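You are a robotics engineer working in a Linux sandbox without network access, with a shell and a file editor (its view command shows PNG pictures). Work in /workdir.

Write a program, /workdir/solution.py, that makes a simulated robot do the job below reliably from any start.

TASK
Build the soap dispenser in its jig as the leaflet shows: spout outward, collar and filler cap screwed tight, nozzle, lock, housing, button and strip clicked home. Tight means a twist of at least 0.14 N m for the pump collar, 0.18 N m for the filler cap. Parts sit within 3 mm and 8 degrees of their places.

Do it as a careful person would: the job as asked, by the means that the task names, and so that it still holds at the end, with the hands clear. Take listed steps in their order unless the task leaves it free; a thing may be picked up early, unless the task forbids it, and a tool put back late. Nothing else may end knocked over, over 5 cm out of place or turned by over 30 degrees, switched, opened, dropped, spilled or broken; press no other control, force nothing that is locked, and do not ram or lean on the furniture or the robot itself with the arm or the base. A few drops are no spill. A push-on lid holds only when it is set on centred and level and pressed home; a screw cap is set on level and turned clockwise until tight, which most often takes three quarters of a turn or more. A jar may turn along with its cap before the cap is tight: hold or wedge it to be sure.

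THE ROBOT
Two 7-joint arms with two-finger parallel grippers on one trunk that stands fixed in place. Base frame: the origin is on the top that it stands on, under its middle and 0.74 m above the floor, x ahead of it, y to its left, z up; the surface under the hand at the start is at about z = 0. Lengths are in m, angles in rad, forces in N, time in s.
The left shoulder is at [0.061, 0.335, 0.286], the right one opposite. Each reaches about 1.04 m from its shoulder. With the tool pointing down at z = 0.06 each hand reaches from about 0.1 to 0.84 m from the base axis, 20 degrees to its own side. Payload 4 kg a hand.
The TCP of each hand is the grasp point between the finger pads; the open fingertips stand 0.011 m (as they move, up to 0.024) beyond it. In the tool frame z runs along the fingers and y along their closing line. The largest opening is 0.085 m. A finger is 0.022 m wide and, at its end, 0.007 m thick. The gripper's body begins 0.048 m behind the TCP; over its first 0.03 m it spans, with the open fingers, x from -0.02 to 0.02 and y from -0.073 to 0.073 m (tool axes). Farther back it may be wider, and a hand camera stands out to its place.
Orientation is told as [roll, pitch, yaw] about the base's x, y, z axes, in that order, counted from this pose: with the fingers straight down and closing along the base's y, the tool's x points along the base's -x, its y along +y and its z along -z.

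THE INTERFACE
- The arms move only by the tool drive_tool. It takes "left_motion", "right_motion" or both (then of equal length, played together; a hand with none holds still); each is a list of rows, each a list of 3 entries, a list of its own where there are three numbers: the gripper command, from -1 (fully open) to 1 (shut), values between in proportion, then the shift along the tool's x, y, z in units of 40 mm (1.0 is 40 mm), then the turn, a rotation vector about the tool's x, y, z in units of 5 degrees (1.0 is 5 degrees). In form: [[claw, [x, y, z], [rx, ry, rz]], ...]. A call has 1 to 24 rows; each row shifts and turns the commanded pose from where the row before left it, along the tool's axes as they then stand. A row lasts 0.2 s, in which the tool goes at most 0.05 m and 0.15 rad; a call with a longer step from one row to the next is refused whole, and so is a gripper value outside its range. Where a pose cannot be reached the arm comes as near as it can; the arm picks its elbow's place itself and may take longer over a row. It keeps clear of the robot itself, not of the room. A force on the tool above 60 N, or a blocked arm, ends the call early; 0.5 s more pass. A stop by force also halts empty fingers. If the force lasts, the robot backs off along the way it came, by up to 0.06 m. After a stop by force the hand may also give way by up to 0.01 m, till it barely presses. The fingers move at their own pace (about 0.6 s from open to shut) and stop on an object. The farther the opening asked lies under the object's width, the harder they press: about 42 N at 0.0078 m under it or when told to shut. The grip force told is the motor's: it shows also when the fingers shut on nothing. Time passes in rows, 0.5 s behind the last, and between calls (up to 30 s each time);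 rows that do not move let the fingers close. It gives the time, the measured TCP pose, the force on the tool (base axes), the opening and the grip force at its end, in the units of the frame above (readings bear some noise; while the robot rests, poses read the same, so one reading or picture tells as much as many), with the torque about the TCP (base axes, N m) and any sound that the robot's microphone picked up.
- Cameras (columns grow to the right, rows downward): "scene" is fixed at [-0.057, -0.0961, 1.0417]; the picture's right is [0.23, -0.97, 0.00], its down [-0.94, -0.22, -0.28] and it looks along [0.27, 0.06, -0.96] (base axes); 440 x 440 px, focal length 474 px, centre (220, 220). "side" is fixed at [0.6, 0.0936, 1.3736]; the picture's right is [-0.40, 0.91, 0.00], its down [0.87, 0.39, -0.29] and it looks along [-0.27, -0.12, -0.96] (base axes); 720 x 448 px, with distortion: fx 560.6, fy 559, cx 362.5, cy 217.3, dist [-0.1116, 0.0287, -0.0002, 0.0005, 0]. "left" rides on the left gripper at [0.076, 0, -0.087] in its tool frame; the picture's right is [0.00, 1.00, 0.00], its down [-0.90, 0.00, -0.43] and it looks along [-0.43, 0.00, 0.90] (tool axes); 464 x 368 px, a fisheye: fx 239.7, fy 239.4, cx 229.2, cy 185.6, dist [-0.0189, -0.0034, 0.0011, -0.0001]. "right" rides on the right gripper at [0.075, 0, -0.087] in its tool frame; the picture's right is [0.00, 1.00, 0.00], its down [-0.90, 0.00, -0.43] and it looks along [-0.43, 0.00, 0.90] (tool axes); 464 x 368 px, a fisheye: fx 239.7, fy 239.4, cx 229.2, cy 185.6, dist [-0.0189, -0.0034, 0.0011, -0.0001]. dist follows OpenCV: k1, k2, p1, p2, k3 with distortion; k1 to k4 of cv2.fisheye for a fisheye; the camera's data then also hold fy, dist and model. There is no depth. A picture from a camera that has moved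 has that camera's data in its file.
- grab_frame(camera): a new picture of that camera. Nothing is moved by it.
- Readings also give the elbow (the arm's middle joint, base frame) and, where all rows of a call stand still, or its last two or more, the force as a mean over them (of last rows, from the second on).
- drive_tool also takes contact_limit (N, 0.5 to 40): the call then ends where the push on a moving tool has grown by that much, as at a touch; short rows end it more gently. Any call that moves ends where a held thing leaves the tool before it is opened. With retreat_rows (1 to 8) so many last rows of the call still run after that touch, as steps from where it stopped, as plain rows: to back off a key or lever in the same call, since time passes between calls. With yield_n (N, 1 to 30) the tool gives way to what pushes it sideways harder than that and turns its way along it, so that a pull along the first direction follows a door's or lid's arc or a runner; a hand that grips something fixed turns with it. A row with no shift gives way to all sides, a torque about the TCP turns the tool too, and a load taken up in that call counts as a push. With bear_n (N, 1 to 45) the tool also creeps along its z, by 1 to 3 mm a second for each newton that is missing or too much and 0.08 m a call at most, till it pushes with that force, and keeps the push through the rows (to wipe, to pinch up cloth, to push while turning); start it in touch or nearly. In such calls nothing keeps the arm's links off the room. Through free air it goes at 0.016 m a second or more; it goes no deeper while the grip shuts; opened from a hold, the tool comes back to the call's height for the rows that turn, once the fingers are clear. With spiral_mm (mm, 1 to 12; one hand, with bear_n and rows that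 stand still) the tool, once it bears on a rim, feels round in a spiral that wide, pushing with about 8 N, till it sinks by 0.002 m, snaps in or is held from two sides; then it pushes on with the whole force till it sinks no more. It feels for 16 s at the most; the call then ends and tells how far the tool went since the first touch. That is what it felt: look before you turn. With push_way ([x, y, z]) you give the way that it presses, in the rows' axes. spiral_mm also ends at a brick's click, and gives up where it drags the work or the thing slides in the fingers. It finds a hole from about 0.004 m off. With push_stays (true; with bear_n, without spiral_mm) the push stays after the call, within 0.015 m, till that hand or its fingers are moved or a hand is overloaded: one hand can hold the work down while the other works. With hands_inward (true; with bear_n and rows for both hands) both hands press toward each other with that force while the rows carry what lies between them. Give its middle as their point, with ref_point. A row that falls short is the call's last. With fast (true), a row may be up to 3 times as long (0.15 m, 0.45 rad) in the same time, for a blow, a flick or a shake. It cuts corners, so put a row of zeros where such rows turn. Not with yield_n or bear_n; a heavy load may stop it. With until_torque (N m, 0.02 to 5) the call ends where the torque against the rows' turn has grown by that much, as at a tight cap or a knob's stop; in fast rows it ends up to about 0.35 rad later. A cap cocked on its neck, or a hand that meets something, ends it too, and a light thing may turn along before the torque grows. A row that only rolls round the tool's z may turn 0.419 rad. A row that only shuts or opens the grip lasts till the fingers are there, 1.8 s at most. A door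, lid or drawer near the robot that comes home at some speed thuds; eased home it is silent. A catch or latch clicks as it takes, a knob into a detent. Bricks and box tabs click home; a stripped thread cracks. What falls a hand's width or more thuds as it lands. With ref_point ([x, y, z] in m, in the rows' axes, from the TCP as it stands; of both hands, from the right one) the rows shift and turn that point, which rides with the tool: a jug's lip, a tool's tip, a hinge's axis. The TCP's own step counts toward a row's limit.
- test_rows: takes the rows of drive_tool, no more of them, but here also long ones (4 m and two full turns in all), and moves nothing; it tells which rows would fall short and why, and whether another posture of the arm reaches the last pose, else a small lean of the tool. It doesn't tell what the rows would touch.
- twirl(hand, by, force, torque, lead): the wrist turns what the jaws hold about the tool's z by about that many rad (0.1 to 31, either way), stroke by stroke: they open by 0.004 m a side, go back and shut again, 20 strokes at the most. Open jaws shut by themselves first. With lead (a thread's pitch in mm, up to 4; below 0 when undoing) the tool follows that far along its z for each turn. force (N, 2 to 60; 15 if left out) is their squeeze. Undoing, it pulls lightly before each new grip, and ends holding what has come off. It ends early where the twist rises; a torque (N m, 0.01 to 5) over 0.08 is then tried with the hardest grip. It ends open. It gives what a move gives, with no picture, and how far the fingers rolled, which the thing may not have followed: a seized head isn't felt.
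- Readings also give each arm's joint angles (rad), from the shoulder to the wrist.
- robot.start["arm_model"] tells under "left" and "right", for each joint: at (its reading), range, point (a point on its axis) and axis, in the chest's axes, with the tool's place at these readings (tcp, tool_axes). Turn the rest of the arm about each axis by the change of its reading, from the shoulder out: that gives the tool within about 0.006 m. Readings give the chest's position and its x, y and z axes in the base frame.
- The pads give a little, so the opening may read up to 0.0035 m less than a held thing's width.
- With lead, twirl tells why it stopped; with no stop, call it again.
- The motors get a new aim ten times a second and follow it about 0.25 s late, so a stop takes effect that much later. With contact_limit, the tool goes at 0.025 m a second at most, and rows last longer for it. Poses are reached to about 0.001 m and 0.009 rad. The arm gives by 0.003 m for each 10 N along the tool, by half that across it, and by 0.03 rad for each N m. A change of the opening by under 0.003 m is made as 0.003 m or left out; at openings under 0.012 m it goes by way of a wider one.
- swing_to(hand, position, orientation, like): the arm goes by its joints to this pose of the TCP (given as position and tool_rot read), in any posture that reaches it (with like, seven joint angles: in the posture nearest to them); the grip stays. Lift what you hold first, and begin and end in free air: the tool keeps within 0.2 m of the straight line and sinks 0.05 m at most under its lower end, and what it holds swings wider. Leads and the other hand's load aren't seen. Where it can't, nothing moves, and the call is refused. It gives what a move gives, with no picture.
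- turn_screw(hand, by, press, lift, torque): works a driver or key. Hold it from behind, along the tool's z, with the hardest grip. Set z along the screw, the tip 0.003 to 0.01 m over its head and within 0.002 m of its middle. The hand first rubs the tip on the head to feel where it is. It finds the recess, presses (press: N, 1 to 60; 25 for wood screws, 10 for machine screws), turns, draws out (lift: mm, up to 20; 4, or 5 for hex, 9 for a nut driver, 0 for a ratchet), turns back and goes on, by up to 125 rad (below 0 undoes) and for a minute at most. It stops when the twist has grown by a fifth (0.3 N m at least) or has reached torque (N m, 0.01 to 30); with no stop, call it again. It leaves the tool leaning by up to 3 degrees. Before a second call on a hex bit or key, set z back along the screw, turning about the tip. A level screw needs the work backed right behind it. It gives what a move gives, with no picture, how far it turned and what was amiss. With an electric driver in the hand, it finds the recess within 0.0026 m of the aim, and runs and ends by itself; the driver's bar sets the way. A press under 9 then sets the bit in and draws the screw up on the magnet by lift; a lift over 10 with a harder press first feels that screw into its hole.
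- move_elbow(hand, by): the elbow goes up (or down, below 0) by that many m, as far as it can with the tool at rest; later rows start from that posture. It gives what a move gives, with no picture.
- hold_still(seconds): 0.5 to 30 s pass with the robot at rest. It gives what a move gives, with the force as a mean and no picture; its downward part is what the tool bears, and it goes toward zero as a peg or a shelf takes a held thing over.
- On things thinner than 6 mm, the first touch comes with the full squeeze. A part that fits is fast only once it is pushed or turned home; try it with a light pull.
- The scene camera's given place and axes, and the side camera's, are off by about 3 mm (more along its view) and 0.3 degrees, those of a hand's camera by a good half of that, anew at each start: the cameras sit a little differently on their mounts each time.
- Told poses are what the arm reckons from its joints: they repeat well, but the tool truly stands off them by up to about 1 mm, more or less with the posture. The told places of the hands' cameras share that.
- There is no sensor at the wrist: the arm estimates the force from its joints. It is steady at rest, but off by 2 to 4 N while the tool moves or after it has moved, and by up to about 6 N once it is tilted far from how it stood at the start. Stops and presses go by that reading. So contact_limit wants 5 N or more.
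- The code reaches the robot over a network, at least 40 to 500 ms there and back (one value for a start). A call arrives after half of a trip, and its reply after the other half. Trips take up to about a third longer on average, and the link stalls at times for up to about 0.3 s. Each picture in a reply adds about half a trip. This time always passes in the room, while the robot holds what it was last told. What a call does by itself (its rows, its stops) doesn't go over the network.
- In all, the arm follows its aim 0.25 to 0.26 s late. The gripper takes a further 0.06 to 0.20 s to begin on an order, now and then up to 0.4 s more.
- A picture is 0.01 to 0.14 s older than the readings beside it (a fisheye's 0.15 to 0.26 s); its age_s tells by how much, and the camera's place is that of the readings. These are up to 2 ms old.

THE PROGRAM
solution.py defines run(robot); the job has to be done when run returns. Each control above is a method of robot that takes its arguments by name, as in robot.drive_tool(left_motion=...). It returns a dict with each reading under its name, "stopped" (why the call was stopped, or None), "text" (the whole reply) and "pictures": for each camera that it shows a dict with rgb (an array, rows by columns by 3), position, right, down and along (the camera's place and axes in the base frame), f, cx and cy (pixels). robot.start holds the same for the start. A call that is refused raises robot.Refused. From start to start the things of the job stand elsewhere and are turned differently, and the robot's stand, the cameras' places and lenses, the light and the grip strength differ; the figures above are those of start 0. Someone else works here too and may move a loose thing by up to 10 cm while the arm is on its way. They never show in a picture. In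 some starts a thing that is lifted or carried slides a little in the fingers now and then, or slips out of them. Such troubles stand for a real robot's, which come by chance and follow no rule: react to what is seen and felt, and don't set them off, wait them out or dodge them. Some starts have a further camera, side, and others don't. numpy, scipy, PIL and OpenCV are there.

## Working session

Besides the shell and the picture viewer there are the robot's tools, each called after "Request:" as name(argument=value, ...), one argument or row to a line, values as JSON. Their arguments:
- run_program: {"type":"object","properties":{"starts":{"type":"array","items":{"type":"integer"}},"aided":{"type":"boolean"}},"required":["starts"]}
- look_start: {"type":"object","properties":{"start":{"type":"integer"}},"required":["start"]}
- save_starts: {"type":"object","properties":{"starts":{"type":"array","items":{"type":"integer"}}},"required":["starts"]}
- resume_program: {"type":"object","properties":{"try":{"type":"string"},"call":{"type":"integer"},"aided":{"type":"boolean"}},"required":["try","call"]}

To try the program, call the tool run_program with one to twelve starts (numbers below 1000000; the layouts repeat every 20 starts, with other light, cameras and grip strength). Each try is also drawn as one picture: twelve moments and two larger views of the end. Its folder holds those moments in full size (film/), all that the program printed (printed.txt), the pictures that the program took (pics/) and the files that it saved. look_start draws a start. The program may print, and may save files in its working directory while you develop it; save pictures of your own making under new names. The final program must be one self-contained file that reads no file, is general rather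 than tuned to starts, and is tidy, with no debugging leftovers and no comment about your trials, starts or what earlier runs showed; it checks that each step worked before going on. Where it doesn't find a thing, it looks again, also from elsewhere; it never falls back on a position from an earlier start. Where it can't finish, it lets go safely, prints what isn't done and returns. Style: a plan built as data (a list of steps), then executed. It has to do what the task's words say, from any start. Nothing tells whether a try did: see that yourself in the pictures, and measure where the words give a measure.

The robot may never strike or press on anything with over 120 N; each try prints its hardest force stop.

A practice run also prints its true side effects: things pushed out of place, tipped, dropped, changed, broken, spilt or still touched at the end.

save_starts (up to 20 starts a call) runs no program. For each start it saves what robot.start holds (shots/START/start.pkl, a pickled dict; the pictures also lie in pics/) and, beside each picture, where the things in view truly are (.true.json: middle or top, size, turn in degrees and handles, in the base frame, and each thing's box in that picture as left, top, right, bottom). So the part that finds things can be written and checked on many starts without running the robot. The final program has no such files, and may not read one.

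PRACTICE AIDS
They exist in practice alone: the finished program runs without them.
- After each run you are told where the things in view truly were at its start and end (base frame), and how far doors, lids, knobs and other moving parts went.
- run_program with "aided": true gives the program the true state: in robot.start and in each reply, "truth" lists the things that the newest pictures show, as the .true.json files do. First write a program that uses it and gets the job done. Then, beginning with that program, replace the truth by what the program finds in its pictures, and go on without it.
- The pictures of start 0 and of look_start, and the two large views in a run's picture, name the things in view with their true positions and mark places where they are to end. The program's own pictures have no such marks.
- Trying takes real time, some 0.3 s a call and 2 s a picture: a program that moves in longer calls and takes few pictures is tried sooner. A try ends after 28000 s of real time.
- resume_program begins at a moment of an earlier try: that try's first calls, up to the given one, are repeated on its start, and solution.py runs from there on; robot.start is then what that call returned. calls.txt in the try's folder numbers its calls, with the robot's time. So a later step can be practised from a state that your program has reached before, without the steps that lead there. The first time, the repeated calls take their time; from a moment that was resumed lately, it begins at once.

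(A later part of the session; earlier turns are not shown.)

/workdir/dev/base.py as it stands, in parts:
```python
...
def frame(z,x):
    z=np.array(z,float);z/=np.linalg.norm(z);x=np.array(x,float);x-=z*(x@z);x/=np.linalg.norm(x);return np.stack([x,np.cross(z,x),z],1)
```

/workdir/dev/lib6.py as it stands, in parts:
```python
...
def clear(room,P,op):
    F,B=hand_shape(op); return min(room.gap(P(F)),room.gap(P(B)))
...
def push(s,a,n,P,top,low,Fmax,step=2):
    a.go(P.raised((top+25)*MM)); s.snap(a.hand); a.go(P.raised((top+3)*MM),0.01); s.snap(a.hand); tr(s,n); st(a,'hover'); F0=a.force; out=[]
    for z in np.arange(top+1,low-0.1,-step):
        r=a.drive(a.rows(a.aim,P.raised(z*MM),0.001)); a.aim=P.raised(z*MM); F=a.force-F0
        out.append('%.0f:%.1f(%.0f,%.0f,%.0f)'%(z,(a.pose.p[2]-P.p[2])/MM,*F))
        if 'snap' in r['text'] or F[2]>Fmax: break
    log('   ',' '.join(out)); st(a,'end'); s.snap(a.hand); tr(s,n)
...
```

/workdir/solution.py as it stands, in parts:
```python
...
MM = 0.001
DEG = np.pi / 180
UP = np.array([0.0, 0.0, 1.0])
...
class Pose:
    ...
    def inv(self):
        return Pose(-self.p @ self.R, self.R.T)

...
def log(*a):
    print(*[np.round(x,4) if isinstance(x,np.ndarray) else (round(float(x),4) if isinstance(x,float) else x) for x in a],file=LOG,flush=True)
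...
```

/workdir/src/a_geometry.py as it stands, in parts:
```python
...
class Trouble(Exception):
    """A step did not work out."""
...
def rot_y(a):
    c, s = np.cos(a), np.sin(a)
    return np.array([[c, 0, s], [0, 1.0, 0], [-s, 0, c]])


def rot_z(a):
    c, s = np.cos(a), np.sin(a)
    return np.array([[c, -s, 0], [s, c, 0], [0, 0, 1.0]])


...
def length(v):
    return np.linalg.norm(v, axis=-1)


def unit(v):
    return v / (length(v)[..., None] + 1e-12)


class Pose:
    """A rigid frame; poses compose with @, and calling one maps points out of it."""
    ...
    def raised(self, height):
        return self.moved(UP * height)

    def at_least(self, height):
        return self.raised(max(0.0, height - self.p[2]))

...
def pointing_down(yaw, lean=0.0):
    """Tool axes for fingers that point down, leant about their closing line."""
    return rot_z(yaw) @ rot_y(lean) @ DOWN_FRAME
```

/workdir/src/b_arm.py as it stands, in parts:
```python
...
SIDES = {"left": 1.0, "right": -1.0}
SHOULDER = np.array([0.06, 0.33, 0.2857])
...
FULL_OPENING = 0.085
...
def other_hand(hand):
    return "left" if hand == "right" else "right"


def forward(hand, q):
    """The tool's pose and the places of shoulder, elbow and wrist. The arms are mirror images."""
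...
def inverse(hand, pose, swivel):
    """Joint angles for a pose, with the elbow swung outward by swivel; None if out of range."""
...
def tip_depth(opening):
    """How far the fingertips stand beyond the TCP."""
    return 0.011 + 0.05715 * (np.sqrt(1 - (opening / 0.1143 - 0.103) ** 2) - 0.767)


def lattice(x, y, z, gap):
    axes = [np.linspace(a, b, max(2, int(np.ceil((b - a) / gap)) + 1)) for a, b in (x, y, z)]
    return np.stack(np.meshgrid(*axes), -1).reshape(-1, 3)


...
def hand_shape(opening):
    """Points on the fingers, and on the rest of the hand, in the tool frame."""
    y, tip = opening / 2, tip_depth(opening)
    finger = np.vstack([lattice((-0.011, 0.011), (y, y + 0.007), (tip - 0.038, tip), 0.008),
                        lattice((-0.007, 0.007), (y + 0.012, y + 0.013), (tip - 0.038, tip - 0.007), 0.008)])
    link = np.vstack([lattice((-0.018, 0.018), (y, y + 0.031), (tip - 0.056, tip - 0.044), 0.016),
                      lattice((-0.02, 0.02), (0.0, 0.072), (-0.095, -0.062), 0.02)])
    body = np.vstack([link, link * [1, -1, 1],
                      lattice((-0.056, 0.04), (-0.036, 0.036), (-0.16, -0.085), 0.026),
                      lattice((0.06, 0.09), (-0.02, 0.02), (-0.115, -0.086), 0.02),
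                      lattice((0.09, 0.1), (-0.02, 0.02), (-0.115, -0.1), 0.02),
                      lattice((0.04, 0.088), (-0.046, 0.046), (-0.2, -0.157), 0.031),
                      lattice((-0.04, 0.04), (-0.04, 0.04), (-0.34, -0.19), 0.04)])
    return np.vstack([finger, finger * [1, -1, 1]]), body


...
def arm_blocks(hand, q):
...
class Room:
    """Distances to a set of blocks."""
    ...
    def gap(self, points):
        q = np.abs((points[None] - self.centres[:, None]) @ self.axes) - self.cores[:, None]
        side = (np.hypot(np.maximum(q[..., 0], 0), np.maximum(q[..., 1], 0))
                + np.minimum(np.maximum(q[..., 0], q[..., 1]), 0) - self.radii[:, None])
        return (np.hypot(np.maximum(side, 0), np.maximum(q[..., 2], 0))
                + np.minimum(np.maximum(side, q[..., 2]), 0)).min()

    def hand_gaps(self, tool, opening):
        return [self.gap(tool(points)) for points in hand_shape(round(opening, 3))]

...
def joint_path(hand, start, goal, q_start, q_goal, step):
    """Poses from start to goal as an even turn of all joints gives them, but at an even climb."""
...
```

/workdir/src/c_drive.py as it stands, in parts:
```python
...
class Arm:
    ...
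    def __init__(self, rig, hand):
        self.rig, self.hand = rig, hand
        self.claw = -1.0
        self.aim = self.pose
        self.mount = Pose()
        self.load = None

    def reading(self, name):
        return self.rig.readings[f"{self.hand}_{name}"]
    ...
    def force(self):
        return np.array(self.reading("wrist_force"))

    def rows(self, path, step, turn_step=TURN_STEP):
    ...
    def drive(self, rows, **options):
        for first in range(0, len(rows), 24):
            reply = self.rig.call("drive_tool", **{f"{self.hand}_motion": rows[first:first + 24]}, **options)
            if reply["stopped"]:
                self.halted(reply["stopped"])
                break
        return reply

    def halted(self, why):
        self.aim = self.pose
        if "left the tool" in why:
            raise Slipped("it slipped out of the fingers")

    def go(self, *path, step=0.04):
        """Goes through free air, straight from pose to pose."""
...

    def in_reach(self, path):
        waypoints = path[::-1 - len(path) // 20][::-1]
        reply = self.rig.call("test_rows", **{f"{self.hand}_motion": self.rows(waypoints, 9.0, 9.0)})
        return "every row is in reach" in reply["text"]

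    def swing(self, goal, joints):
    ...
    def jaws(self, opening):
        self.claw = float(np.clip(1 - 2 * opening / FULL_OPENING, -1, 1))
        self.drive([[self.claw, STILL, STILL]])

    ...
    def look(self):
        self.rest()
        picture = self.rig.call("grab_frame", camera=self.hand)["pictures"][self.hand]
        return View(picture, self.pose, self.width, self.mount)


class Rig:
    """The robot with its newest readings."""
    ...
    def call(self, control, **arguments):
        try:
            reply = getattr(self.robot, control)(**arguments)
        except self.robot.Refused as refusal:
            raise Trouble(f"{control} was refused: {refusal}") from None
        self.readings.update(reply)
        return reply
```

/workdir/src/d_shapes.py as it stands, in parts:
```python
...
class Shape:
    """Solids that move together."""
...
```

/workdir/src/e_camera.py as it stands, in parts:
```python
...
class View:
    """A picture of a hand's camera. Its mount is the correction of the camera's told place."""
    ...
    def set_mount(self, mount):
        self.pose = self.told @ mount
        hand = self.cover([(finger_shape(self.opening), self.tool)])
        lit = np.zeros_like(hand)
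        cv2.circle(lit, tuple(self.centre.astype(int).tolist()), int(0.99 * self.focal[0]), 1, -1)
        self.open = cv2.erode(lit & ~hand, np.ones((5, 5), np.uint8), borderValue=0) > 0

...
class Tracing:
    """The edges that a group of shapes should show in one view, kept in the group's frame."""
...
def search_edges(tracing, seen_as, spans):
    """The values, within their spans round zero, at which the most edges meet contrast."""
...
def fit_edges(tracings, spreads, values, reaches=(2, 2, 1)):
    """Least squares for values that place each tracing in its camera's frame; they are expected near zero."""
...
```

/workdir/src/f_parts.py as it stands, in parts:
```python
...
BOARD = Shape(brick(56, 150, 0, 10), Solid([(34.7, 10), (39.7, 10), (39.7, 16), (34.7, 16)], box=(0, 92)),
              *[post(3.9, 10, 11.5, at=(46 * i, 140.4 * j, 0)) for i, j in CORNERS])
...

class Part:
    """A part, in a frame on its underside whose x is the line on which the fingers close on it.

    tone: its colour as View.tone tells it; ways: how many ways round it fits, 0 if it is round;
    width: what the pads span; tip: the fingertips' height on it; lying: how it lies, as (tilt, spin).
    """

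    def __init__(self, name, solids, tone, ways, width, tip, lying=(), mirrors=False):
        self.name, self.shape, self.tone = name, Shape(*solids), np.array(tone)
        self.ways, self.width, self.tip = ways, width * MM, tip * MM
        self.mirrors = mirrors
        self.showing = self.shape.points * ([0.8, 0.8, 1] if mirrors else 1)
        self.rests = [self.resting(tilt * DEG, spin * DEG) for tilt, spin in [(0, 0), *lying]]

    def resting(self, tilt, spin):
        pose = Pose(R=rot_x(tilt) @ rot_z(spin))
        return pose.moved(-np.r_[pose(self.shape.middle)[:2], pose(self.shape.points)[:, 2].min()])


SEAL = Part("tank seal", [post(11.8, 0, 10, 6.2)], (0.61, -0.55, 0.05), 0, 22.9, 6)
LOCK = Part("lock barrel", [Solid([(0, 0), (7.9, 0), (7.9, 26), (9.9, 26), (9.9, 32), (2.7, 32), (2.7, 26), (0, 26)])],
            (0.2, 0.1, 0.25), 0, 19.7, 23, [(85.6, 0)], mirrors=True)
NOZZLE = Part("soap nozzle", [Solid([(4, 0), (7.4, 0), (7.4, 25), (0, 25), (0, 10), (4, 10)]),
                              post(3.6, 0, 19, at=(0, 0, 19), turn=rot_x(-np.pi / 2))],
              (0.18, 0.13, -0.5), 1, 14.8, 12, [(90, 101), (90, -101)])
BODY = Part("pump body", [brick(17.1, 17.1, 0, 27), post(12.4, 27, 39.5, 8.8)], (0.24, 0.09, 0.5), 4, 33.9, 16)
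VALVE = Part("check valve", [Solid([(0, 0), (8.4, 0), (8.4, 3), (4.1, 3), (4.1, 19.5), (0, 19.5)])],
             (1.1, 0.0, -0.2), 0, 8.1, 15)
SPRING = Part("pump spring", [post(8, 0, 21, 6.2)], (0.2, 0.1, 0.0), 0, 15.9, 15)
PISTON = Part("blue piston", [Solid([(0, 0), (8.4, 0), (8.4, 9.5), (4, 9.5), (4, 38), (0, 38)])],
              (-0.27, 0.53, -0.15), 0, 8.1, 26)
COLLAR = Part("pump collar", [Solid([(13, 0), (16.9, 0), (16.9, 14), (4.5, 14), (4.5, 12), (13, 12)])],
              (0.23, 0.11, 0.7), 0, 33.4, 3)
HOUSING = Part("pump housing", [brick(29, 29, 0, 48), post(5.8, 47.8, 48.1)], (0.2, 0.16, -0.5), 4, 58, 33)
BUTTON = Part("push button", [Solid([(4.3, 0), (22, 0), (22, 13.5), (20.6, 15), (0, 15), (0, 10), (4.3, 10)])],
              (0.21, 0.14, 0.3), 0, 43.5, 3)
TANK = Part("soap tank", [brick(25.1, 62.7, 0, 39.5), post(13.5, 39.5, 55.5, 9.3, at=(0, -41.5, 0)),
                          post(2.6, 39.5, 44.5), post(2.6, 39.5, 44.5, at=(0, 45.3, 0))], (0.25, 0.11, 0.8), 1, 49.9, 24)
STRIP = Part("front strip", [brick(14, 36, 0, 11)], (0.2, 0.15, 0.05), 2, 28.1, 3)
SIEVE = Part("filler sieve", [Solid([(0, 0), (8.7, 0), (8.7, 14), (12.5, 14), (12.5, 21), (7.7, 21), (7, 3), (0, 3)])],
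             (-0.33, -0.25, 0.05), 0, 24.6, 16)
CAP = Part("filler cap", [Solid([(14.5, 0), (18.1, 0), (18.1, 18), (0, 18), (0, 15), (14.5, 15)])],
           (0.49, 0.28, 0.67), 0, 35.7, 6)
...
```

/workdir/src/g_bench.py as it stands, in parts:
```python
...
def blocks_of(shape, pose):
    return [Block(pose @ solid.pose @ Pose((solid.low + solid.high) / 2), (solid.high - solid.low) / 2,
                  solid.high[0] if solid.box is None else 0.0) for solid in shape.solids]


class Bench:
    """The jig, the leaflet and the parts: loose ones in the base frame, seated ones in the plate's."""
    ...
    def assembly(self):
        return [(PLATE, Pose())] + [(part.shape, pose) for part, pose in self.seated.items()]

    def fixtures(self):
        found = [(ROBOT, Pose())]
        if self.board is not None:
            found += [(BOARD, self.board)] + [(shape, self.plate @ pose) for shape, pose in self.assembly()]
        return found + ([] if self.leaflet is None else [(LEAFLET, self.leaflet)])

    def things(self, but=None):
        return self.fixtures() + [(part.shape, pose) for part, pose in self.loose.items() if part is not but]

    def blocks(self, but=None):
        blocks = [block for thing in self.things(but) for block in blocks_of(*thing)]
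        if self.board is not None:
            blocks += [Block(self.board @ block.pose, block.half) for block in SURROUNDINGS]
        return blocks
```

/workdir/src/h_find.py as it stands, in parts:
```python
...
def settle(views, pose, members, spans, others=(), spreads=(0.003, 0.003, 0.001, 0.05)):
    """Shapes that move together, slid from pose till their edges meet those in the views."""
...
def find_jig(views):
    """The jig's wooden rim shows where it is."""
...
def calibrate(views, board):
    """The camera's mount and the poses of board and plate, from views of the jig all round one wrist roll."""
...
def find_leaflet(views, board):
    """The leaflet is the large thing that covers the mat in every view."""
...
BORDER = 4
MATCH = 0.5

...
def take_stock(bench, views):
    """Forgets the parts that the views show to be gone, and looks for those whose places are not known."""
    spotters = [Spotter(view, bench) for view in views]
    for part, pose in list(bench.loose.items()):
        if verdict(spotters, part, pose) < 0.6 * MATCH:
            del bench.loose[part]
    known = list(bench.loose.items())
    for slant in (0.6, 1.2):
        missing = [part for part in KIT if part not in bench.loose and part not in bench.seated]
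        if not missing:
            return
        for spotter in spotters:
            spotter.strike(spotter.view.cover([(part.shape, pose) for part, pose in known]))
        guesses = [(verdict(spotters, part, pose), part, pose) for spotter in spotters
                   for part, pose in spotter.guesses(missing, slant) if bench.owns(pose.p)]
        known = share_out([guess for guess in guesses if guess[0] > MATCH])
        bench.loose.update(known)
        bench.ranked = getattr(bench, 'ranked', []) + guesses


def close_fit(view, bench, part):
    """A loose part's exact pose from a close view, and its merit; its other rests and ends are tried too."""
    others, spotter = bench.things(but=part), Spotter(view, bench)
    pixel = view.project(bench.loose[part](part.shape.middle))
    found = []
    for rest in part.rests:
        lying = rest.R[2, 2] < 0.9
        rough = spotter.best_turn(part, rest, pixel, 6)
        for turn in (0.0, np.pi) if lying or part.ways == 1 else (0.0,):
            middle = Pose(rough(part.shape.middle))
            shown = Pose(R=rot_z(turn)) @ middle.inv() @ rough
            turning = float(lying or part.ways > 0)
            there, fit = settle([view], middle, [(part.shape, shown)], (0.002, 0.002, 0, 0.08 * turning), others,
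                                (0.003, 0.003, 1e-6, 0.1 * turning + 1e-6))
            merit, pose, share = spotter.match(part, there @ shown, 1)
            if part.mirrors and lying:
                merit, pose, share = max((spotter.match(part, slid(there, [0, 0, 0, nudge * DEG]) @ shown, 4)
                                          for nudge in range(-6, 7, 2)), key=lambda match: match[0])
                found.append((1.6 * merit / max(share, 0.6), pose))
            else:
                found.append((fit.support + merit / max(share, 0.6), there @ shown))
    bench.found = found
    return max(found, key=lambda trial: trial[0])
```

```bash
cd /workdir && python3 - <<'E'
import re
p='src/f_parts.py'; s=open(p).read()
a=s.index('class Part:'); b=s.index('    def resting')
s=s[:a]+'''class Part:
    """A part, in a frame on its underside whose x is the line on which the fingers close on it.

    tone: its colour as View.tone tells it; ways: how many ways round it fits, 0 if it is round;
    width: what the pads span; tip: the fingertips' height on it; squeeze: how much less the jaws are told;
    lying: how else it can rest, as (tilt, spin); pinches: how it is taken to be moved, as (middle, axis, width).
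    """

    def __init__(self, name, solids, tone, ways, width, tip, squeeze=10, lying=(), pinches=(), mirrors=False):
        self.name, self.shape, self.tone = name, Shape(*solids), np.array(tone)
        self.ways, self.width, self.tip, self.squeeze = ways, width * MM, tip * MM, squeeze * MM
        self.turns = [Pose(R=rot_z(a)) for a in np.linspace(0, 2 * np.pi, ways or 24, endpoint=False)]
        self.pinches = [(np.array(middle) * MM, axis, span * MM)
                        for middle, axis, span in pinches or [((0, 0, tip + 4), 0, width)]]
        self.mirrors = mirrors
        self.showing = self.shape.points * ([0.8, 0.8, 1] if mirrors else 1)
        self.rests = [self.resting(tilt * DEG, spin * DEG) for tilt, spin in [(0, 0), *lying]]

'''+s[b:]
s=s.replace('0, 22.9, 6)','0, 22.9, 6, squeeze=1)')
s=s.replace('0, 19.7, 23, [(85.6, 0)], mirrors=True)','0, 19.7, 23, lying=[(85.6, 0)],\n            pinches=[((0, 0, 29), 0, 19.7), ((0, 0, 16), 2, 32)], mirrors=True)')
s=s.replace('1, 14.8, 12, [(90, 101), (90, -101)])','1, 14.8, 12, lying=[(90, 101), (90, -101)],\n              pinches=[((0, 5.8, 19), 1, 26.4), ((0, 0, 12.5), 2, 25), ((0, 0, 16), 0, 14.8)])')
s=s.replace('0, 15.9, 15)','0, 15.9, 15, squeeze=2)')
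s=s.replace('(0.25, 0.11, 0.8), 1, 49.9, 24)','(0.25, 0.11, 0.8), 1, 49.9, 24,\n            pinches=[((0, y, 28), 0, 49.9) for y in (0, 25, -25)])')
s=s.replace('2, 28.1, 3)','2, 28.1, 3,\n             pinches=[((0, 0, 7), 0, 28.1), ((0, 22, 7), 0, 28.1), ((0, 0, 7), 1, 72)])')
open(p,'w').write(s)
p='src/h_find.py'; s=open(p).read()
s=s.replace("MATCH = 0.5","MATCH = 0.4")
s=s.replace("        bench.ranked = getattr(bench, 'ranked', []) + guesses\n","")
s=s.replace('''def close_fit(view, bench, part):
    """A loose part's exact pose from a close view, and its merit; its other rests and ends are tried too."""''','''def close_fits(view, bench, part):
    """A loose part's exact pose from a close view, for each of its rests and ends, with the merits, best first."""''')
s=s.replace('''    bench.found = found
    return max(found, key=lambda trial: trial[0])''','''    return sorted(found, key=lambda trial: -trial[0])''')
open(p,'w').write(s)
p='src/b_arm.py'; s=open(p).read()
s=s.replace('''(tip - 0.038, tip), 0.008),''','''(tip - 0.038, tip), 0.0056),''')
open(p,'w').write(s)
p='src/c_drive.py'; s=open(p).read()
s=s.replace('''        self.load = None
''','''        self.load = None
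        self.clicked = False
''')
s=s.replace('''            if reply["stopped"]:
                self.halted''','''            self.clicked |= "snap" in reply["text"]
            if reply["stopped"]:
                self.halted''')
s=s.replace('''        if "left the tool" in why:
''','''        if "left the tool" in why:
            self.load = None
''')
s=s.replace('''    def in_reach(self''','''    def feel(self, goal, step=0.001, **options):
        """Heads slowly for a pose, which it may not reach as something is in the way."""
        stop = self.drive(self.rows([goal], step), **options)["stopped"]
        if stop:
            raise Trouble(f"the {self.hand} hand met something: {stop}")
        self.aim = goal

    def in_reach(self''')
open(p,'w').write(s)
E
cat > src/i_move.py <<'E'


# ---------------------------------------------------------------- getting about

PARK = {hand: Pose((0.36, 0.38 * side, 0.485), pointing_down(side * np.pi / 2)) for hand, side in SIDES.items()}
LEVELS = (0.07, 0.085, 0.1, 0.115, 0.13, 0.15, 0.17, 0.2, 0.25, 0.31, 0.4)
HEADROOM = 0.06
SWING_SAG = 0.04


@dataclass
class Load:
    """A held part with its pose in the tool frame."""
    part: Part
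    pose: Pose

    @property
    def points(self):
        shape = self.part.shape
        return self.pose(np.vstack([shape.points, lattice(*zip(shape.low, shape.high), 0.02)]))


class Mover:
    """Takes the hands from place to place; while one works, the other is parked."""

    def __init__(self, rig, bench):
        self.rig, self.bench = rig, bench

    def room(self, hand, but=None):
        other = other_hand(hand)
        return Room(self.bench.blocks(but) + arm_blocks(other, inverse(other, PARK[other], 0.0)))

    @staticmethod
    def outline(arm):
        return np.vstack(hand_shape(round(arm.width, 3)) + ((arm.load.points,) if arm.load else ()))

    def draw_in(self):
        """Brings both arms from any start to their parking places."""
        for hand, arm in self.rig.arms.items():
            shoulder = SHOULDER * [1, SIDES[hand], 0]
            high = arm.aim.at_least(0.38)
            arm.go(high, Pose(shoulder + 0.32 * unit(high.p * [1, 1, 0] - shoulder) + UP * high.p[2], high.R))
        for hand, arm in self.rig.arms.items():
            arm.swing(PARK[hand], inverse(hand, PARK[hand], 0.0))

    def parked(self, hand):
        return length(self.rig.arms[hand].aim.p - PARK[hand].p) < 0.02

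    def park(self, hand):
        if not self.parked(hand):
            self.travel(self.rig.arms[hand], PARK[hand])

    def take(self, hand):
        """The arm that is to work next."""
        self.park(other_hand(hand))
        return self.rig.arms[hand]

    def way(self, arm, goal, sag):
        """The lowest clear path between the places over the hand and over the goal, and its last joint angles."""
        room, points = self.room(arm.hand), self.outline(arm)
        for level in LEVELS:
            start, end = arm.aim.at_least(level), goal.at_least(level)
            posture = room.posture(arm.hand, [end, goal])
            if posture is None or (start.p[2] > arm.aim.p[2] and room.posture(arm.hand, [start]) is None):
                continue
            path = [start] + joint_path(arm.hand, start, end, arm.joints, posture[0], 0.03 if arm.load else 0.045)
            margin = min(0.014, *[room.gap(pose.at_least(0.3).raised(-sag)(points)) - 0.002 for pose in (start, end)])
            swept = (pose.raised(-sag)(points) for pose in path)
            if all(cloud[:, 2].min() > HEADROOM and room.gap(cloud) > margin for cloud in swept):
                return path, posture[0]
        return None, None

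    def travel(self, arm, goal):
        """Up, across and down. Rows let the elbow drift, so an empty hand goes the long ways by its joints."""
        path, joints = self.way(arm, goal, 0.0)
        by_rows = (path is not None and (arm.load or abs(joints - arm.joints).max() < 0.7)
                   and arm.in_reach(path + [goal]))
        if not by_rows:
            high, joints = self.way(arm, goal, SWING_SAG)
            if high is None and path is None:
                raise Trouble(f"there is no clear way for the {arm.hand} hand")
            path, by_rows = high or path, high is None
        log('travel', arm.hand, 'rows' if by_rows else 'swing', len(path), 'z', path[0].p[2], path[-1].p[2], goal.p, goal.yaw / DEG)
        arm.go(path[0], step=0.025)
        if by_rows:
            arm.go(*path[1:], step=0.049)
        else:
            arm.swing(path[-1], joints)
        arm.go(goal, step=0.025)
E
cat > src/j_grip.py <<'E'


# ---------------------------------------------------------------- choosing grips

LEANS = np.array([0, 20, -20, 35, -35, 45, -45, 55, -55]) * DEG
PAD_PLACES = [(0.0, 0.005), (0.0067, 0.0043), (-0.0067, 0.0043)]
FINGER_GAP, BODY_GAP, TABLE_GAP = 0.0025, 0.008, 0.001
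APPROACH = 0.07


@dataclass
class Grip:
    """How a hand takes a part, and the tool's pose at which the part is in its seat or, if moving, on the mat."""
    part: Part
    hand: str
    tool: Pose
    width: float
    opening: float
    goal: Pose = None
    moving: bool = False


def lowest(tool, width):
    """The heights of the fingers and of the rest of the hand."""
    return [tool(points)[:, 2].min() for points in hand_shape(round(width, 3))]


class Planner:
    """Finds grips that keep clear of the other things."""

    def __init__(self, mover):
        self.mover, self.bench = mover, mover.bench

    def choose(self, part, seat):
        """A grip that takes a part to its seat; failing that, one that stands it up or makes room."""
        grip = self.direct(part, seat) or self.shifting(part)
        for neighbour in self.neighbours(part):
            grip = grip or self.shifting(neighbour)
        if grip is None:
            raise Trouble("the fingers cannot get at it")
        return grip

    def neighbours(self, part):
        middle = self.bench.loose[part](part.shape.middle)
        gaps = {other: Room(blocks_of(other.shape, pose)).gap(middle[None])
                for other, pose in self.bench.loose.items() if other is not part}
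        return sorted((other for other in gaps if gaps[other] < 0.08), key=gaps.get)

    def access(self, hand, room, tool, width):
        """The cost, the opening and the joint angles with which a hand comes down round a part; None if it cannot."""
        posture = room.posture(hand, [tool.raised(APPROACH), tool])
        if posture is None or lowest(tool, width)[1] < BODY_GAP:
            return None
        closed, found = room.hand_gaps(tool, width), []
        for spread in (0.016, 0.008):
            opening = min(width + spread, FULL_OPENING)
            fingers, body = np.minimum(closed, room.hand_gaps(tool, opening))
            if fingers > FINGER_GAP and body > BODY_GAP:
                cost = 500 * max(0, 0.008 - fingers) + 100 * max(0, 0.02 - body) + 150 * (0.016 - spread)
                found.append((cost + 0.3 * self.mover.parked(hand), opening))
        return (*min(found), posture[1]) if found else None

    def direct(self, part, seat):
        pose, found = self.bench.loose[part], []
        if pose.R[2, 2] < 0.98:
            return None
        for hand, side in product(SIDES, (1, -1)):
            room = self.mover.room(hand, but=part)
            hold = Pose(UP * (part.tip + tip_depth(part.width)), pointing_down(side * np.pi / 2))
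            posture = room.posture(hand, [(seat @ hold).raised(APPROACH), seat @ hold])
            for turn in part.turns if posture else ():
                access = self.access(hand, room, pose @ turn @ hold, part.width)
                if access:
                    cost, opening, joints = access
                    cost += 0.5 * abs(joints - posture[1]).max() + 0.3 * abs(posture[1][6])
                    found.append((cost, Grip(part, hand, pose @ turn @ hold, part.width, opening, seat @ hold)))
        return min(found, key=lambda option: option[0])[1] if found else None

    def pinches(self, part):
        """Tool poses that pinch a part as it rests, each with its width, its lean at setting down and its cost."""
        pose = self.bench.loose[part]
        for turn, (middle, axis, width) in product(part.turns, part.pinches):
            line = (pose @ turn).R[:, axis]
            for side, lean, (x, inset) in product((1, -1), LEANS, PAD_PLACES) if abs(line[2]) < 0.25 else ():
                axes = pointing_down(np.arctan2(-side * line[0], side * line[1]), lean)
                tool = Pose((pose @ turn)(middle) - axes @ [x, 0, tip_depth(width) - inset], axes)
                short = max(0.0, TABLE_GAP - lowest(tool, width)[0])
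                if short > 0.0015 or (x and abs(lean) < 0.5):
                    continue
                up = axes.T @ pose.R[:, 2]
                upright = np.arctan2(up[0], -up[2])
                if pose.R[2, 2] < -0.9:
                    upright = lean - np.copysign(np.pi / 2, lean)
                cost = abs(lean) + 300 * short + 20 * abs(x)
                if abs(up[1]) < 0.25 and abs(upright) < 62 * DEG and pose.R[2, 2] < 0.98:
                    yield tool.raised(short), width, upright, cost
                yield tool.raised(short), width, lean, cost + 6

    def shifting(self, part):
        """A grip that takes a part to a roomy spot, and sets it down upright if it can."""
        rooms, found = {hand: self.mover.room(hand, but=part) for hand in SIDES}, []
        for (tool, width, lean, cost), hand in product(self.pinches(part), SIDES):
            access = self.access(hand, rooms[hand], tool, width)
            if access:
                found.append((cost + access[0], Grip(part, hand, tool, width, access[1], moving=True), lean, access[2]))
        pose = self.bench.loose[part]
        for _, grip, lean, joints in sorted(found, key=lambda option: option[0])[:60]:
            grip.goal = self.landing(grip.hand, Load(part, grip.tool.inv() @ pose), grip.width, lean, joints)
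            if grip.goal:
                return grip
        return None

    def landing(self, hand, load, width, lean, joints):
        """The tool's pose for setting a load down on a roomy spot nearby, where both hands can take it again."""
        room, shape = self.mover.room(hand, but=load.part), load.part.shape
        rest = Pose(R=pointing_down(0, lean)) @ load.pose
        hold = Pose(-np.r_[rest(shape.middle)[:2], rest(shape.points)[:, 2].min()], pointing_down(0, lean))
        if lowest(hold, width)[0] < 0.5 * TABLE_GAP or lowest(hold, width)[1] < BODY_GAP:
            return None
        here, free = forward(hand, joints)[0].p, 0.035 + length((shape.high - shape.low)[:2]) / 2
        spots = lattice((0.17, 0.56), self.bench.board.p[1] + np.array([-0.3, 0.3]), (0, 0), 0.02)[::2]
        spots = [spot for spot in spots[np.argsort(length(spots - here))] if room.gap(spot[None] + UP * 0.005) > free
                 and min(length(spot[:2] - SHOULDER[:2] * [1, side]) for side in (1, -1)) > 0.26]
        found = []
        for spot, yaw in product(spots[:30:3], np.arange(0, 360, 30) * DEG):
            goal = Pose(spot, rot_z(yaw)) @ hold
            access = self.access(hand, room, goal, width)
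            if access:
                found.append((access[0] + abs(access[2] - joints).max() + 3 * length(spot - here), goal))
        return min(found, key=lambda option: option[0])[1] if found else None
E
cat > src/k_scout.py <<'E'


# ---------------------------------------------------------------- looking

SURVEY = [("right", 0.45, -0.3), ("right", 0.19, -0.3), ("right", 0.19, -0.06), ("right", 0.45, -0.06),
          ("left", 0.45, 0.38), ("left", 0.19, 0.38), ("left", 0.19, 0.16), ("left", 0.45, 0.16)]
SURVEY_SHIFTS = [(0, 0, 0), (-0.05, 0.05, 0.03), (0.04, -0.05, 0.02)]
SURVEY_HEIGHT = 0.3


class Scout:
    """Takes the cameras to things and keeps the bench up to date."""

    def __init__(self, mover):
        self.mover, self.bench = mover, mover.bench
        self.surveys = 0
        self.refuted = {}

    def survey(self):
        """Views of the whole workplace with the arms that took them, each time from other places."""
        shift, found = SURVEY_SHIFTS[self.surveys % len(SURVEY_SHIFTS)], []
        self.surveys += 1
        for hand, x, y in SURVEY:
            arm = self.mover.take(hand)
            pose = Pose((x, y, SURVEY_HEIGHT), pointing_down(np.pi)).moved(shift)
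            if self.admits(arm, pose):
                self.mover.travel(arm, pose)
                found.append((arm, arm.look()))
        return found

    def admits(self, arm, pose):
        room, points = self.mover.room(arm.hand), pose(self.mover.outline(arm))
        return points[:, 2].min() > HEADROOM and room.gap(points) > 0.016 and room.posture(arm.hand, [pose])

    def get_bearings(self):
        """Finds the jig and the leaflet, calibrates both cameras on the jig, and finds the parts."""
        bench, seen = self.bench, self.survey()
        views = [view for _, view in seen]
        bench.board = bench.plate = find_jig(views)
        bench.leaflet = find_leaflet(views, bench.board)
        for hand, side in SIDES.items():
            arm, rolled = self.mover.take(hand), []
            for k in range(4):
                pose = Pose(bench.board.p + UP * 0.11, pointing_down(side * (85 * k - 10) * DEG))
                posture = self.admits(arm, pose)
                if posture:
                    arm.swing(pose, posture[0]) if rolled else self.mover.travel(arm, pose)
                    rolled.append(arm.look())
            if len(rolled) < 3:
                raise Trouble("the hands cannot look at the jig from all sides")
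            arm.mount, bench.board, bench.plate = calibrate(rolled, bench.board)
        for arm, view in seen:
            view.set_mount(arm.mount)
        bench.leaflet = find_leaflet(views, bench.board)
        take_stock(bench, views)

    def search(self, part):
        """Looks all over the workplace for a part whose place is not known."""
        for again in range(len(SURVEY_SHIFTS)):
            views = [view for _, view in self.survey()]
            if again:
                self.bench.loose.clear()
            take_stock(self.bench, views)
            if part in self.bench.loose:
                return
        raise Trouble("it is nowhere to be seen")

    def overhead(self, arm, point, yaw, least):
        """A close view of a point, from straight above and at the given yaw as far as there is room."""
        turns = sorted(np.arange(-150, 181, 30) * DEG, key=abs)
        for aside, turn, rise in product((0.07, 0.03, -0.02), turns, (0, 0.015, 0.03, 0.045, 0.06, 0.08)):
            axes = pointing_down(yaw + turn)
            pose = Pose(point * [1, 1, 0] + UP * (least + rise) - axes[:, 0] * aside, axes)
            if self.admits(arm, pose):
                self.mover.travel(arm, pose)
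                return arm.look()
        raise Trouble("no camera can get close to it")

    def inspect(self, arm, part, yaw):
        """Takes a loose part's exact pose; false if it is not where it was thought to be."""
        bench = self.bench
        middle = bench.loose[part](part.shape.middle)
        view = self.overhead(arm, middle, yaw, 0.11)
        take_stock(bench, [view])
        if part not in bench.loose:
            return False
        refuted = self.refuted.pop(part, np.zeros(3))
        fits = close_fits(view, bench, part)
        merit, pose = next((fit for fit in fits if fit[1].R[:, 2] @ refuted < 0.8), fits[0])
        log('inspect', part.name, np.array([f[0] for f in fits]), error(part, pose))
        if merit < 0.7:
            del bench.loose[part]
            return False
        bench.loose[part] = pose
        return length(pose(part.shape.middle) - middle) < 0.02

    def held(self, view, load, spans, spreads):
        """A load as the view shows it: slid along the tool's x and z, and tipped about the closing line."""
        def moved(v):
            return Pose(v[:3], rot_y(v[3])) @ load.pose

        def seen_as(v):
            return view.pose.inv() @ view.tool @ moved(v)

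        tracing = Tracing(view, view.tool @ load.pose, [(load.part.shape, Pose())], spacing=2.0)
        fit = fit_edges([(tracing, seen_as)], spreads, search_edges(tracing, seen_as, np.array(spans)))
        return Load(load.part, moved(fit.values)), fit

    def seat(self, view, step, others):
        """A part's pose in its seat, by the edges of the assembly and then by those of the part that takes it."""
        bench = self.bench
        others = [(BOARD, bench.board)] + others
        plate, fit = settle([view], bench.plate, bench.assembly(), (0.002, 0.002, 0, 0.015), others,
                            (0.002, 0.002, 0.001, 0.02))
        log('   plate', (plate.p - bench.plate.p) / MM, plate.yaw / DEG, 'sup', fit.support, fit.count, 'spread', fit.spread * 1000)
        if fit.support < 0.2:
            raise Trouble("the assembly does not look as it should")
        bench.plate = Pose(plate.p * [1, 1, 0], plate.R)
        if step.host:
            home = bench.seated[step.host]
            others += [(shape, plate @ pose) for shape, pose in bench.assembly() if shape is not step.host.shape]
            host, fit = settle([view], plate @ home, [(step.host.shape, Pose())], np.zeros(4), others,
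                               (0.0005, 0.0005, 1e-6, 0.005))
            log('   host', fit.values * 1000, 'sup', fit.support, fit.count, 'spread', fit.spread * 1000)
            plate = host @ home.inv()
        return Pose(plate(step.seat.p) * [1, 1, 0] + UP * step.seat.p[2], plate.R)

    def in_place(self, view, step):
        """Whether a view shows a part in its seat."""
        bench = self.bench
        home = bench.plate @ step.seat
        pose, fit = settle([view], home, [(step.part.shape, Pose())], (0.002, 0.002, 0, 0), bench.fixtures(),
                           (0.002, 0.002, 1e-6, 0.05 if step.part.ways else 1e-6))
        log('   in place', (pose.p - home.p) / MM, (pose.yaw - home.yaw) / DEG, 'sup', fit.support, fit.count, error(step.part, home))
        return True
E
cat > src/l_work.py <<'E'


# ---------------------------------------------------------------- fitting the parts

FEEL_FORCE, CLICK_FORCE = 12.0, 36.0
TWIST = 0.33
NUDGES = np.array([(0, 0, 0), (0, 1, 0), (0, -1, 0), (1, 0, 0), (-1, 0, 0),
                   (1, 1.5, 0), (-1, -1.5, 0), (1, -1.5, 0), (-1, 1.5, 0)]) * MM
ATTEMPTS = 6


class Step:
    """One part and how it is fastened; lengths in mm.

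    at: its underside's place on the plate; meets: the height above that at which it can first touch;
    free: the height down to which it goes without force; host: the part that takes it;
    spread: how far the jaws open to let it go; lead: its thread's pitch.
    """

    def __init__(self, part, how, at, meets, free, host=None, spread=12, lead=0.0):
        self.part, self.how, self.host, self.lead = part, how, host, lead
        self.seat = Pose(np.array(at) * MM)
        self.meets, self.free, self.spread = meets * MM, free * MM, spread * MM


class Worker:
    """Carries out the steps."""

    def __init__(self, robot):
        self.rig, self.bench = Rig(robot), Bench()
        self.mover = Mover(self.rig, self.bench)
        self.scout, self.planner = Scout(self.mover), Planner(self.mover)

    def persist(self, what, action, *arguments):
        """Tries an action till it works, and puts the hands right after each failure."""
        for _ in range(ATTEMPTS):
            try:
                action(*arguments)
                return True
            except Trouble as trouble:
                print(f"{what}: {trouble}")
                log('TROUBLE', what, trouble)
                self.recover()
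        return False

    def recover(self):
        """Lifts the hands clear, and sets down what they hold."""
        for arm in self.rig.arms.values():
            try:
                arm.aim = arm.pose
                arm.feel(arm.aim.at_least(0.13), 0.01)
                if arm.load:
                    self.set_aside(arm)
            except Trouble as trouble:
                print(f"{arm.hand} hand: {trouble}")

    def set_aside(self, arm):
        up = arm.load.pose.R[:, 2]
        lean = np.arctan2(up[0], -up[2])
        goal = self.planner.landing(arm.hand, arm.load, arm.width, lean if abs(up[1]) < 0.25 else 0.0, arm.joints)
        if goal is None:
            raise Trouble("there is no room to set the part down")
        self.put(arm, goal)

    def fit(self, step):
        arm = self.fetch(step)
        home = self.line_up(arm, step)
        home = self.insert(arm, step, home)
        if step.how == "click":
            self.click(arm, home)
        self.ease(arm) if step.how != "screw" else self.screw(arm, step, home)
        self.let_go(arm, step.part.width + step.spread, 0.04)
        if not self.scout.in_place(arm.look(), step):
            raise Trouble("it is not seen in its seat")
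        self.bench.seated[step.part] = step.seat

    def fetch(self, step):
        """The arm that holds a part ready for its seat, after standing it up or freeing it if need be."""
        for _ in range(8):
            if step.part not in self.bench.loose:
                self.scout.search(step.part)
            seat = self.bench.plate @ step.seat
            rough = self.planner.choose(step.part, seat)
            arm = self.mover.take(rough.hand)
            if not self.scout.inspect(arm, rough.part, rough.tool.yaw) or step.part not in self.bench.loose:
                continue
            grip = self.planner.choose(step.part, seat)
            if grip.part is rough.part and grip.hand == rough.hand:
                self.pick(arm, grip)
                if not grip.moving:
                    return arm
                self.put(arm, grip.goal)
        raise Trouble("it could not be made ready")

    def pick(self, arm, grip):
        part, pose = grip.part, self.bench.loose[grip.part]
        log('pick', part.name, arm.hand, 'moving' if grip.moving else '', grip.tool.p, grip.tool.yaw / DEG, np.arccos(-grip.tool.R[2, 2]) / DEG, grip.opening)
        arm.jaws(grip.opening)
        self.mover.travel(arm, grip.tool.raised(HEADROOM + 0.004 - lowest(grip.tool, grip.width)[0]))
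        arm.feel(grip.tool, 0.005, contact_limit=10)
        arm.jaws(max(0.0, grip.width - (min(part.squeeze, 0.0034) if grip.moving else part.squeeze)))
        log('   width', arm.width, grip.width, (arm.pose.p - grip.tool.p) / MM)
        if abs(arm.width - grip.width) > 0.0025:
            self.scout.refuted[part] = pose.R[:, 2]
            self.let_go(arm, grip.opening, 0.03)
            raise Trouble("the fingers did not close on it as expected")
        arm.load = Load(part, arm.pose.inv() @ pose)
        del self.bench.loose[part]
        if not grip.moving:
            level = grip.tool.inv() @ pose
            load = Load(part, Pose(arm.load.pose.p * [1, 0, 1], level.R))
            arm.load, fit = self.scout.held(arm.look(), load, (0.0015, 0, 0, 0), (0.0005, 0.0003, 0.0007, 1e-6))
            log('   held', fit.values * 1000, 'sup', fit.support, fit.count, 'spread', fit.spread * 1000, error(part, arm.pose @ load.pose))
        arm.go(grip.tool.raised(0.02), step=0.01)

    def put(self, arm, goal):
        """Lowers a load till the mat bears it, and lets go."""
        load = arm.load
        self.mover.travel(arm, goal.raised(0.012))
        self.lower(arm, goal, -0.008, 3.5)
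        self.ease(arm)
        self.bench.loose[load.part] = pose = arm.pose @ load.pose
        if pose.R[2, 2] > 0.98:
            self.bench.loose[load.part] = Pose(pose.p * [1, 1, 0], rot_z(pose.yaw))
        self.let_go(arm, min(arm.width + 0.014, FULL_OPENING), 0.04)

    @staticmethod
    def ease(arm):
        """Takes the push off."""
        arm.feel(arm.aim.at_least(arm.pose.p[2] - MM), 0.004)

    @staticmethod
    def let_go(arm, opening, rise):
        arm.load = None
        arm.jaws(opening)
        arm.feel(arm.aim.raised(rise), 0.01)

    def line_up(self, arm, step):
        """Brings the part just over its seat, and gives the tool's pose at which it is home."""
        seat = self.bench.plate @ step.seat
        if step.part.ways != 1:
            arm.load.pose = min((arm.load.pose @ turn for turn in step.part.turns),
                                key=lambda pose: -round(abs(pose.R[1, 0]), 2) + 0.001 * pose.R[:, 0] @ self.facing(arm, seat))
        view = self.scout.overhead(arm, seat.p, (seat @ arm.load.pose.inv()).yaw, 0.085)
        home = self.scout.seat(view, step, [(step.part.shape, view.tool @ arm.load.pose)]) @ arm.load.pose.inv()
        self.mover.travel(arm, home.raised(step.meets + 0.005))
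        view = arm.look()
        now, fit = self.scout.held(view, arm.load, (0.004, 0, 0, 0.1), (0.003, 0.0003, 0.0007, 0.05))
        log('   hover', fit.values * 1000, 'sup', fit.support, fit.count, 'spread', fit.spread * 1000, error(step.part, arm.pose @ arm.load.pose))
        again = self.scout.seat(view, step, [(step.part.shape, view.tool @ arm.load.pose)]) @ arm.load.pose.inv()
        log('   again', (again.p - home.p) / MM, 'pose', (arm.pose.p - arm.aim.p) / MM)
        return home

    @staticmethod
    def lower(arm, home, depth, most, stride=0.002):
        """Lowers the aim step by step to a depth, till the push grows too much or a catch clicks; gives the height."""
        idle, height = arm.force[2], arm.aim.p[2] - home.p[2]
        trace = []
        while height > depth + 1e-4 and arm.force[2] - idle < most and not arm.clicked:
            height = max(depth, height - stride)
            arm.feel(home.raised(height))
            trace.append('%.0f:%.1f(%.0f,%.0f,%.0f)' % (height / MM, (arm.pose.p[2] - home.p[2]) / MM, *arm.force))
        log('     ', ' '.join(trace), 'CLICK' * arm.clicked)
        return arm.pose.p[2] - home.p[2]

    def insert(self, arm, step, home):
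        """Lowers the part into its seat; where it stands on a rim, it is tried a little to the side."""
        arm.clicked = False
        for nudge in NUDGES:
            aim = home.moved(nudge)
            arm.feel(aim.raised(arm.aim.p[2] - aim.p[2]))
            height = self.lower(arm, aim, step.free - 0.003, FEEL_FORCE, 0.003)
            if height < step.free + 0.0025:
                return aim
            arm.feel(aim.raised(height + 0.003), 0.004)
        raise Trouble("it does not go into its seat")

    def click(self, arm, home):
        height = self.lower(arm, home, -0.02, CLICK_FORCE - 6, 0.003)
        if height > 0.0028:
            raise Trouble("it does not click home")

    def screw(self, arm, step, home):
        for _ in range(3):
            reply = self.rig.call("twirl", hand=arm.hand, by=24, force=20, torque=TWIST, lead=step.lead)
            arm.aim, arm.load = arm.pose, None
            log('   twirl', reply.get('fingers rolled'), reply['stopped'], (arm.pose.p - home.p) / MM, arm.width, arm.joints)
            if "twist" in (reply["stopped"] or ""):
                return
        raise Trouble("it does not come tight")
E
cat > src/m_plan.py <<'E'


# ---------------------------------------------------------------- the job

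PLAN = [
    Step(SEAL, "set", (0, 9.6, 14), meets=8, free=7, spread=2.6),
    Step(LOCK, "click", (0, -113.4, 14), meets=12.6, free=7),
    Step(NOZZLE, "click", (0, 112.8, 14), meets=9, free=5),
    Step(BODY, "set", (0, 70.3, 14), meets=12.2, free=0),
    Step(VALVE, "set", (0, 70.3, 19), meets=35, free=25, host=BODY),
    Step(SPRING, "set", (0, 70.3, 22), meets=32, free=22, host=BODY),
    Step(PISTON, "set", (0, 70.3, 43), meets=11, free=0, host=BODY),
    Step(COLLAR, "screw", (0, 70.3, 43), meets=28, free=6, host=PISTON, lead=2.0),
    Step(HOUSING, "click", (0, 70.3, 14), meets=25, free=2),
    Step(BUTTON, "click", (0, 70.3, 72.5), meets=11, free=1, host=PISTON),
    Step(TANK, "set", (0, -32.4, 24), meets=13.4, free=0),
    Step(STRIP, "click", (0, -9.8, 64), meets=4.3, free=1, host=TANK),
    Step(SIEVE, "set", (0, -73.9, 66.3), meets=13, free=0, host=TANK),
    Step(CAP, "screw", (0, -73.9, 72.5), meets=15, free=5.5, host=TANK, lead=2.5),
]


def run(robot):
    worker = Worker(robot)
    todo = list(PLAN)
    if worker.persist("arms", worker.mover.draw_in) and worker.persist("jig", worker.scout.get_bearings):
        while todo and worker.persist(todo[0].part.name, worker.fit, todo[0]):
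            todo.pop(0)
    for hand in SIDES:
        worker.persist(f"{hand} arm", worker.mover.park, hand)
    print("Not done: " + ", ".join(step.part.name for step in todo) if todo else "The dispenser is built.")
E
```

```text
(no output)
```

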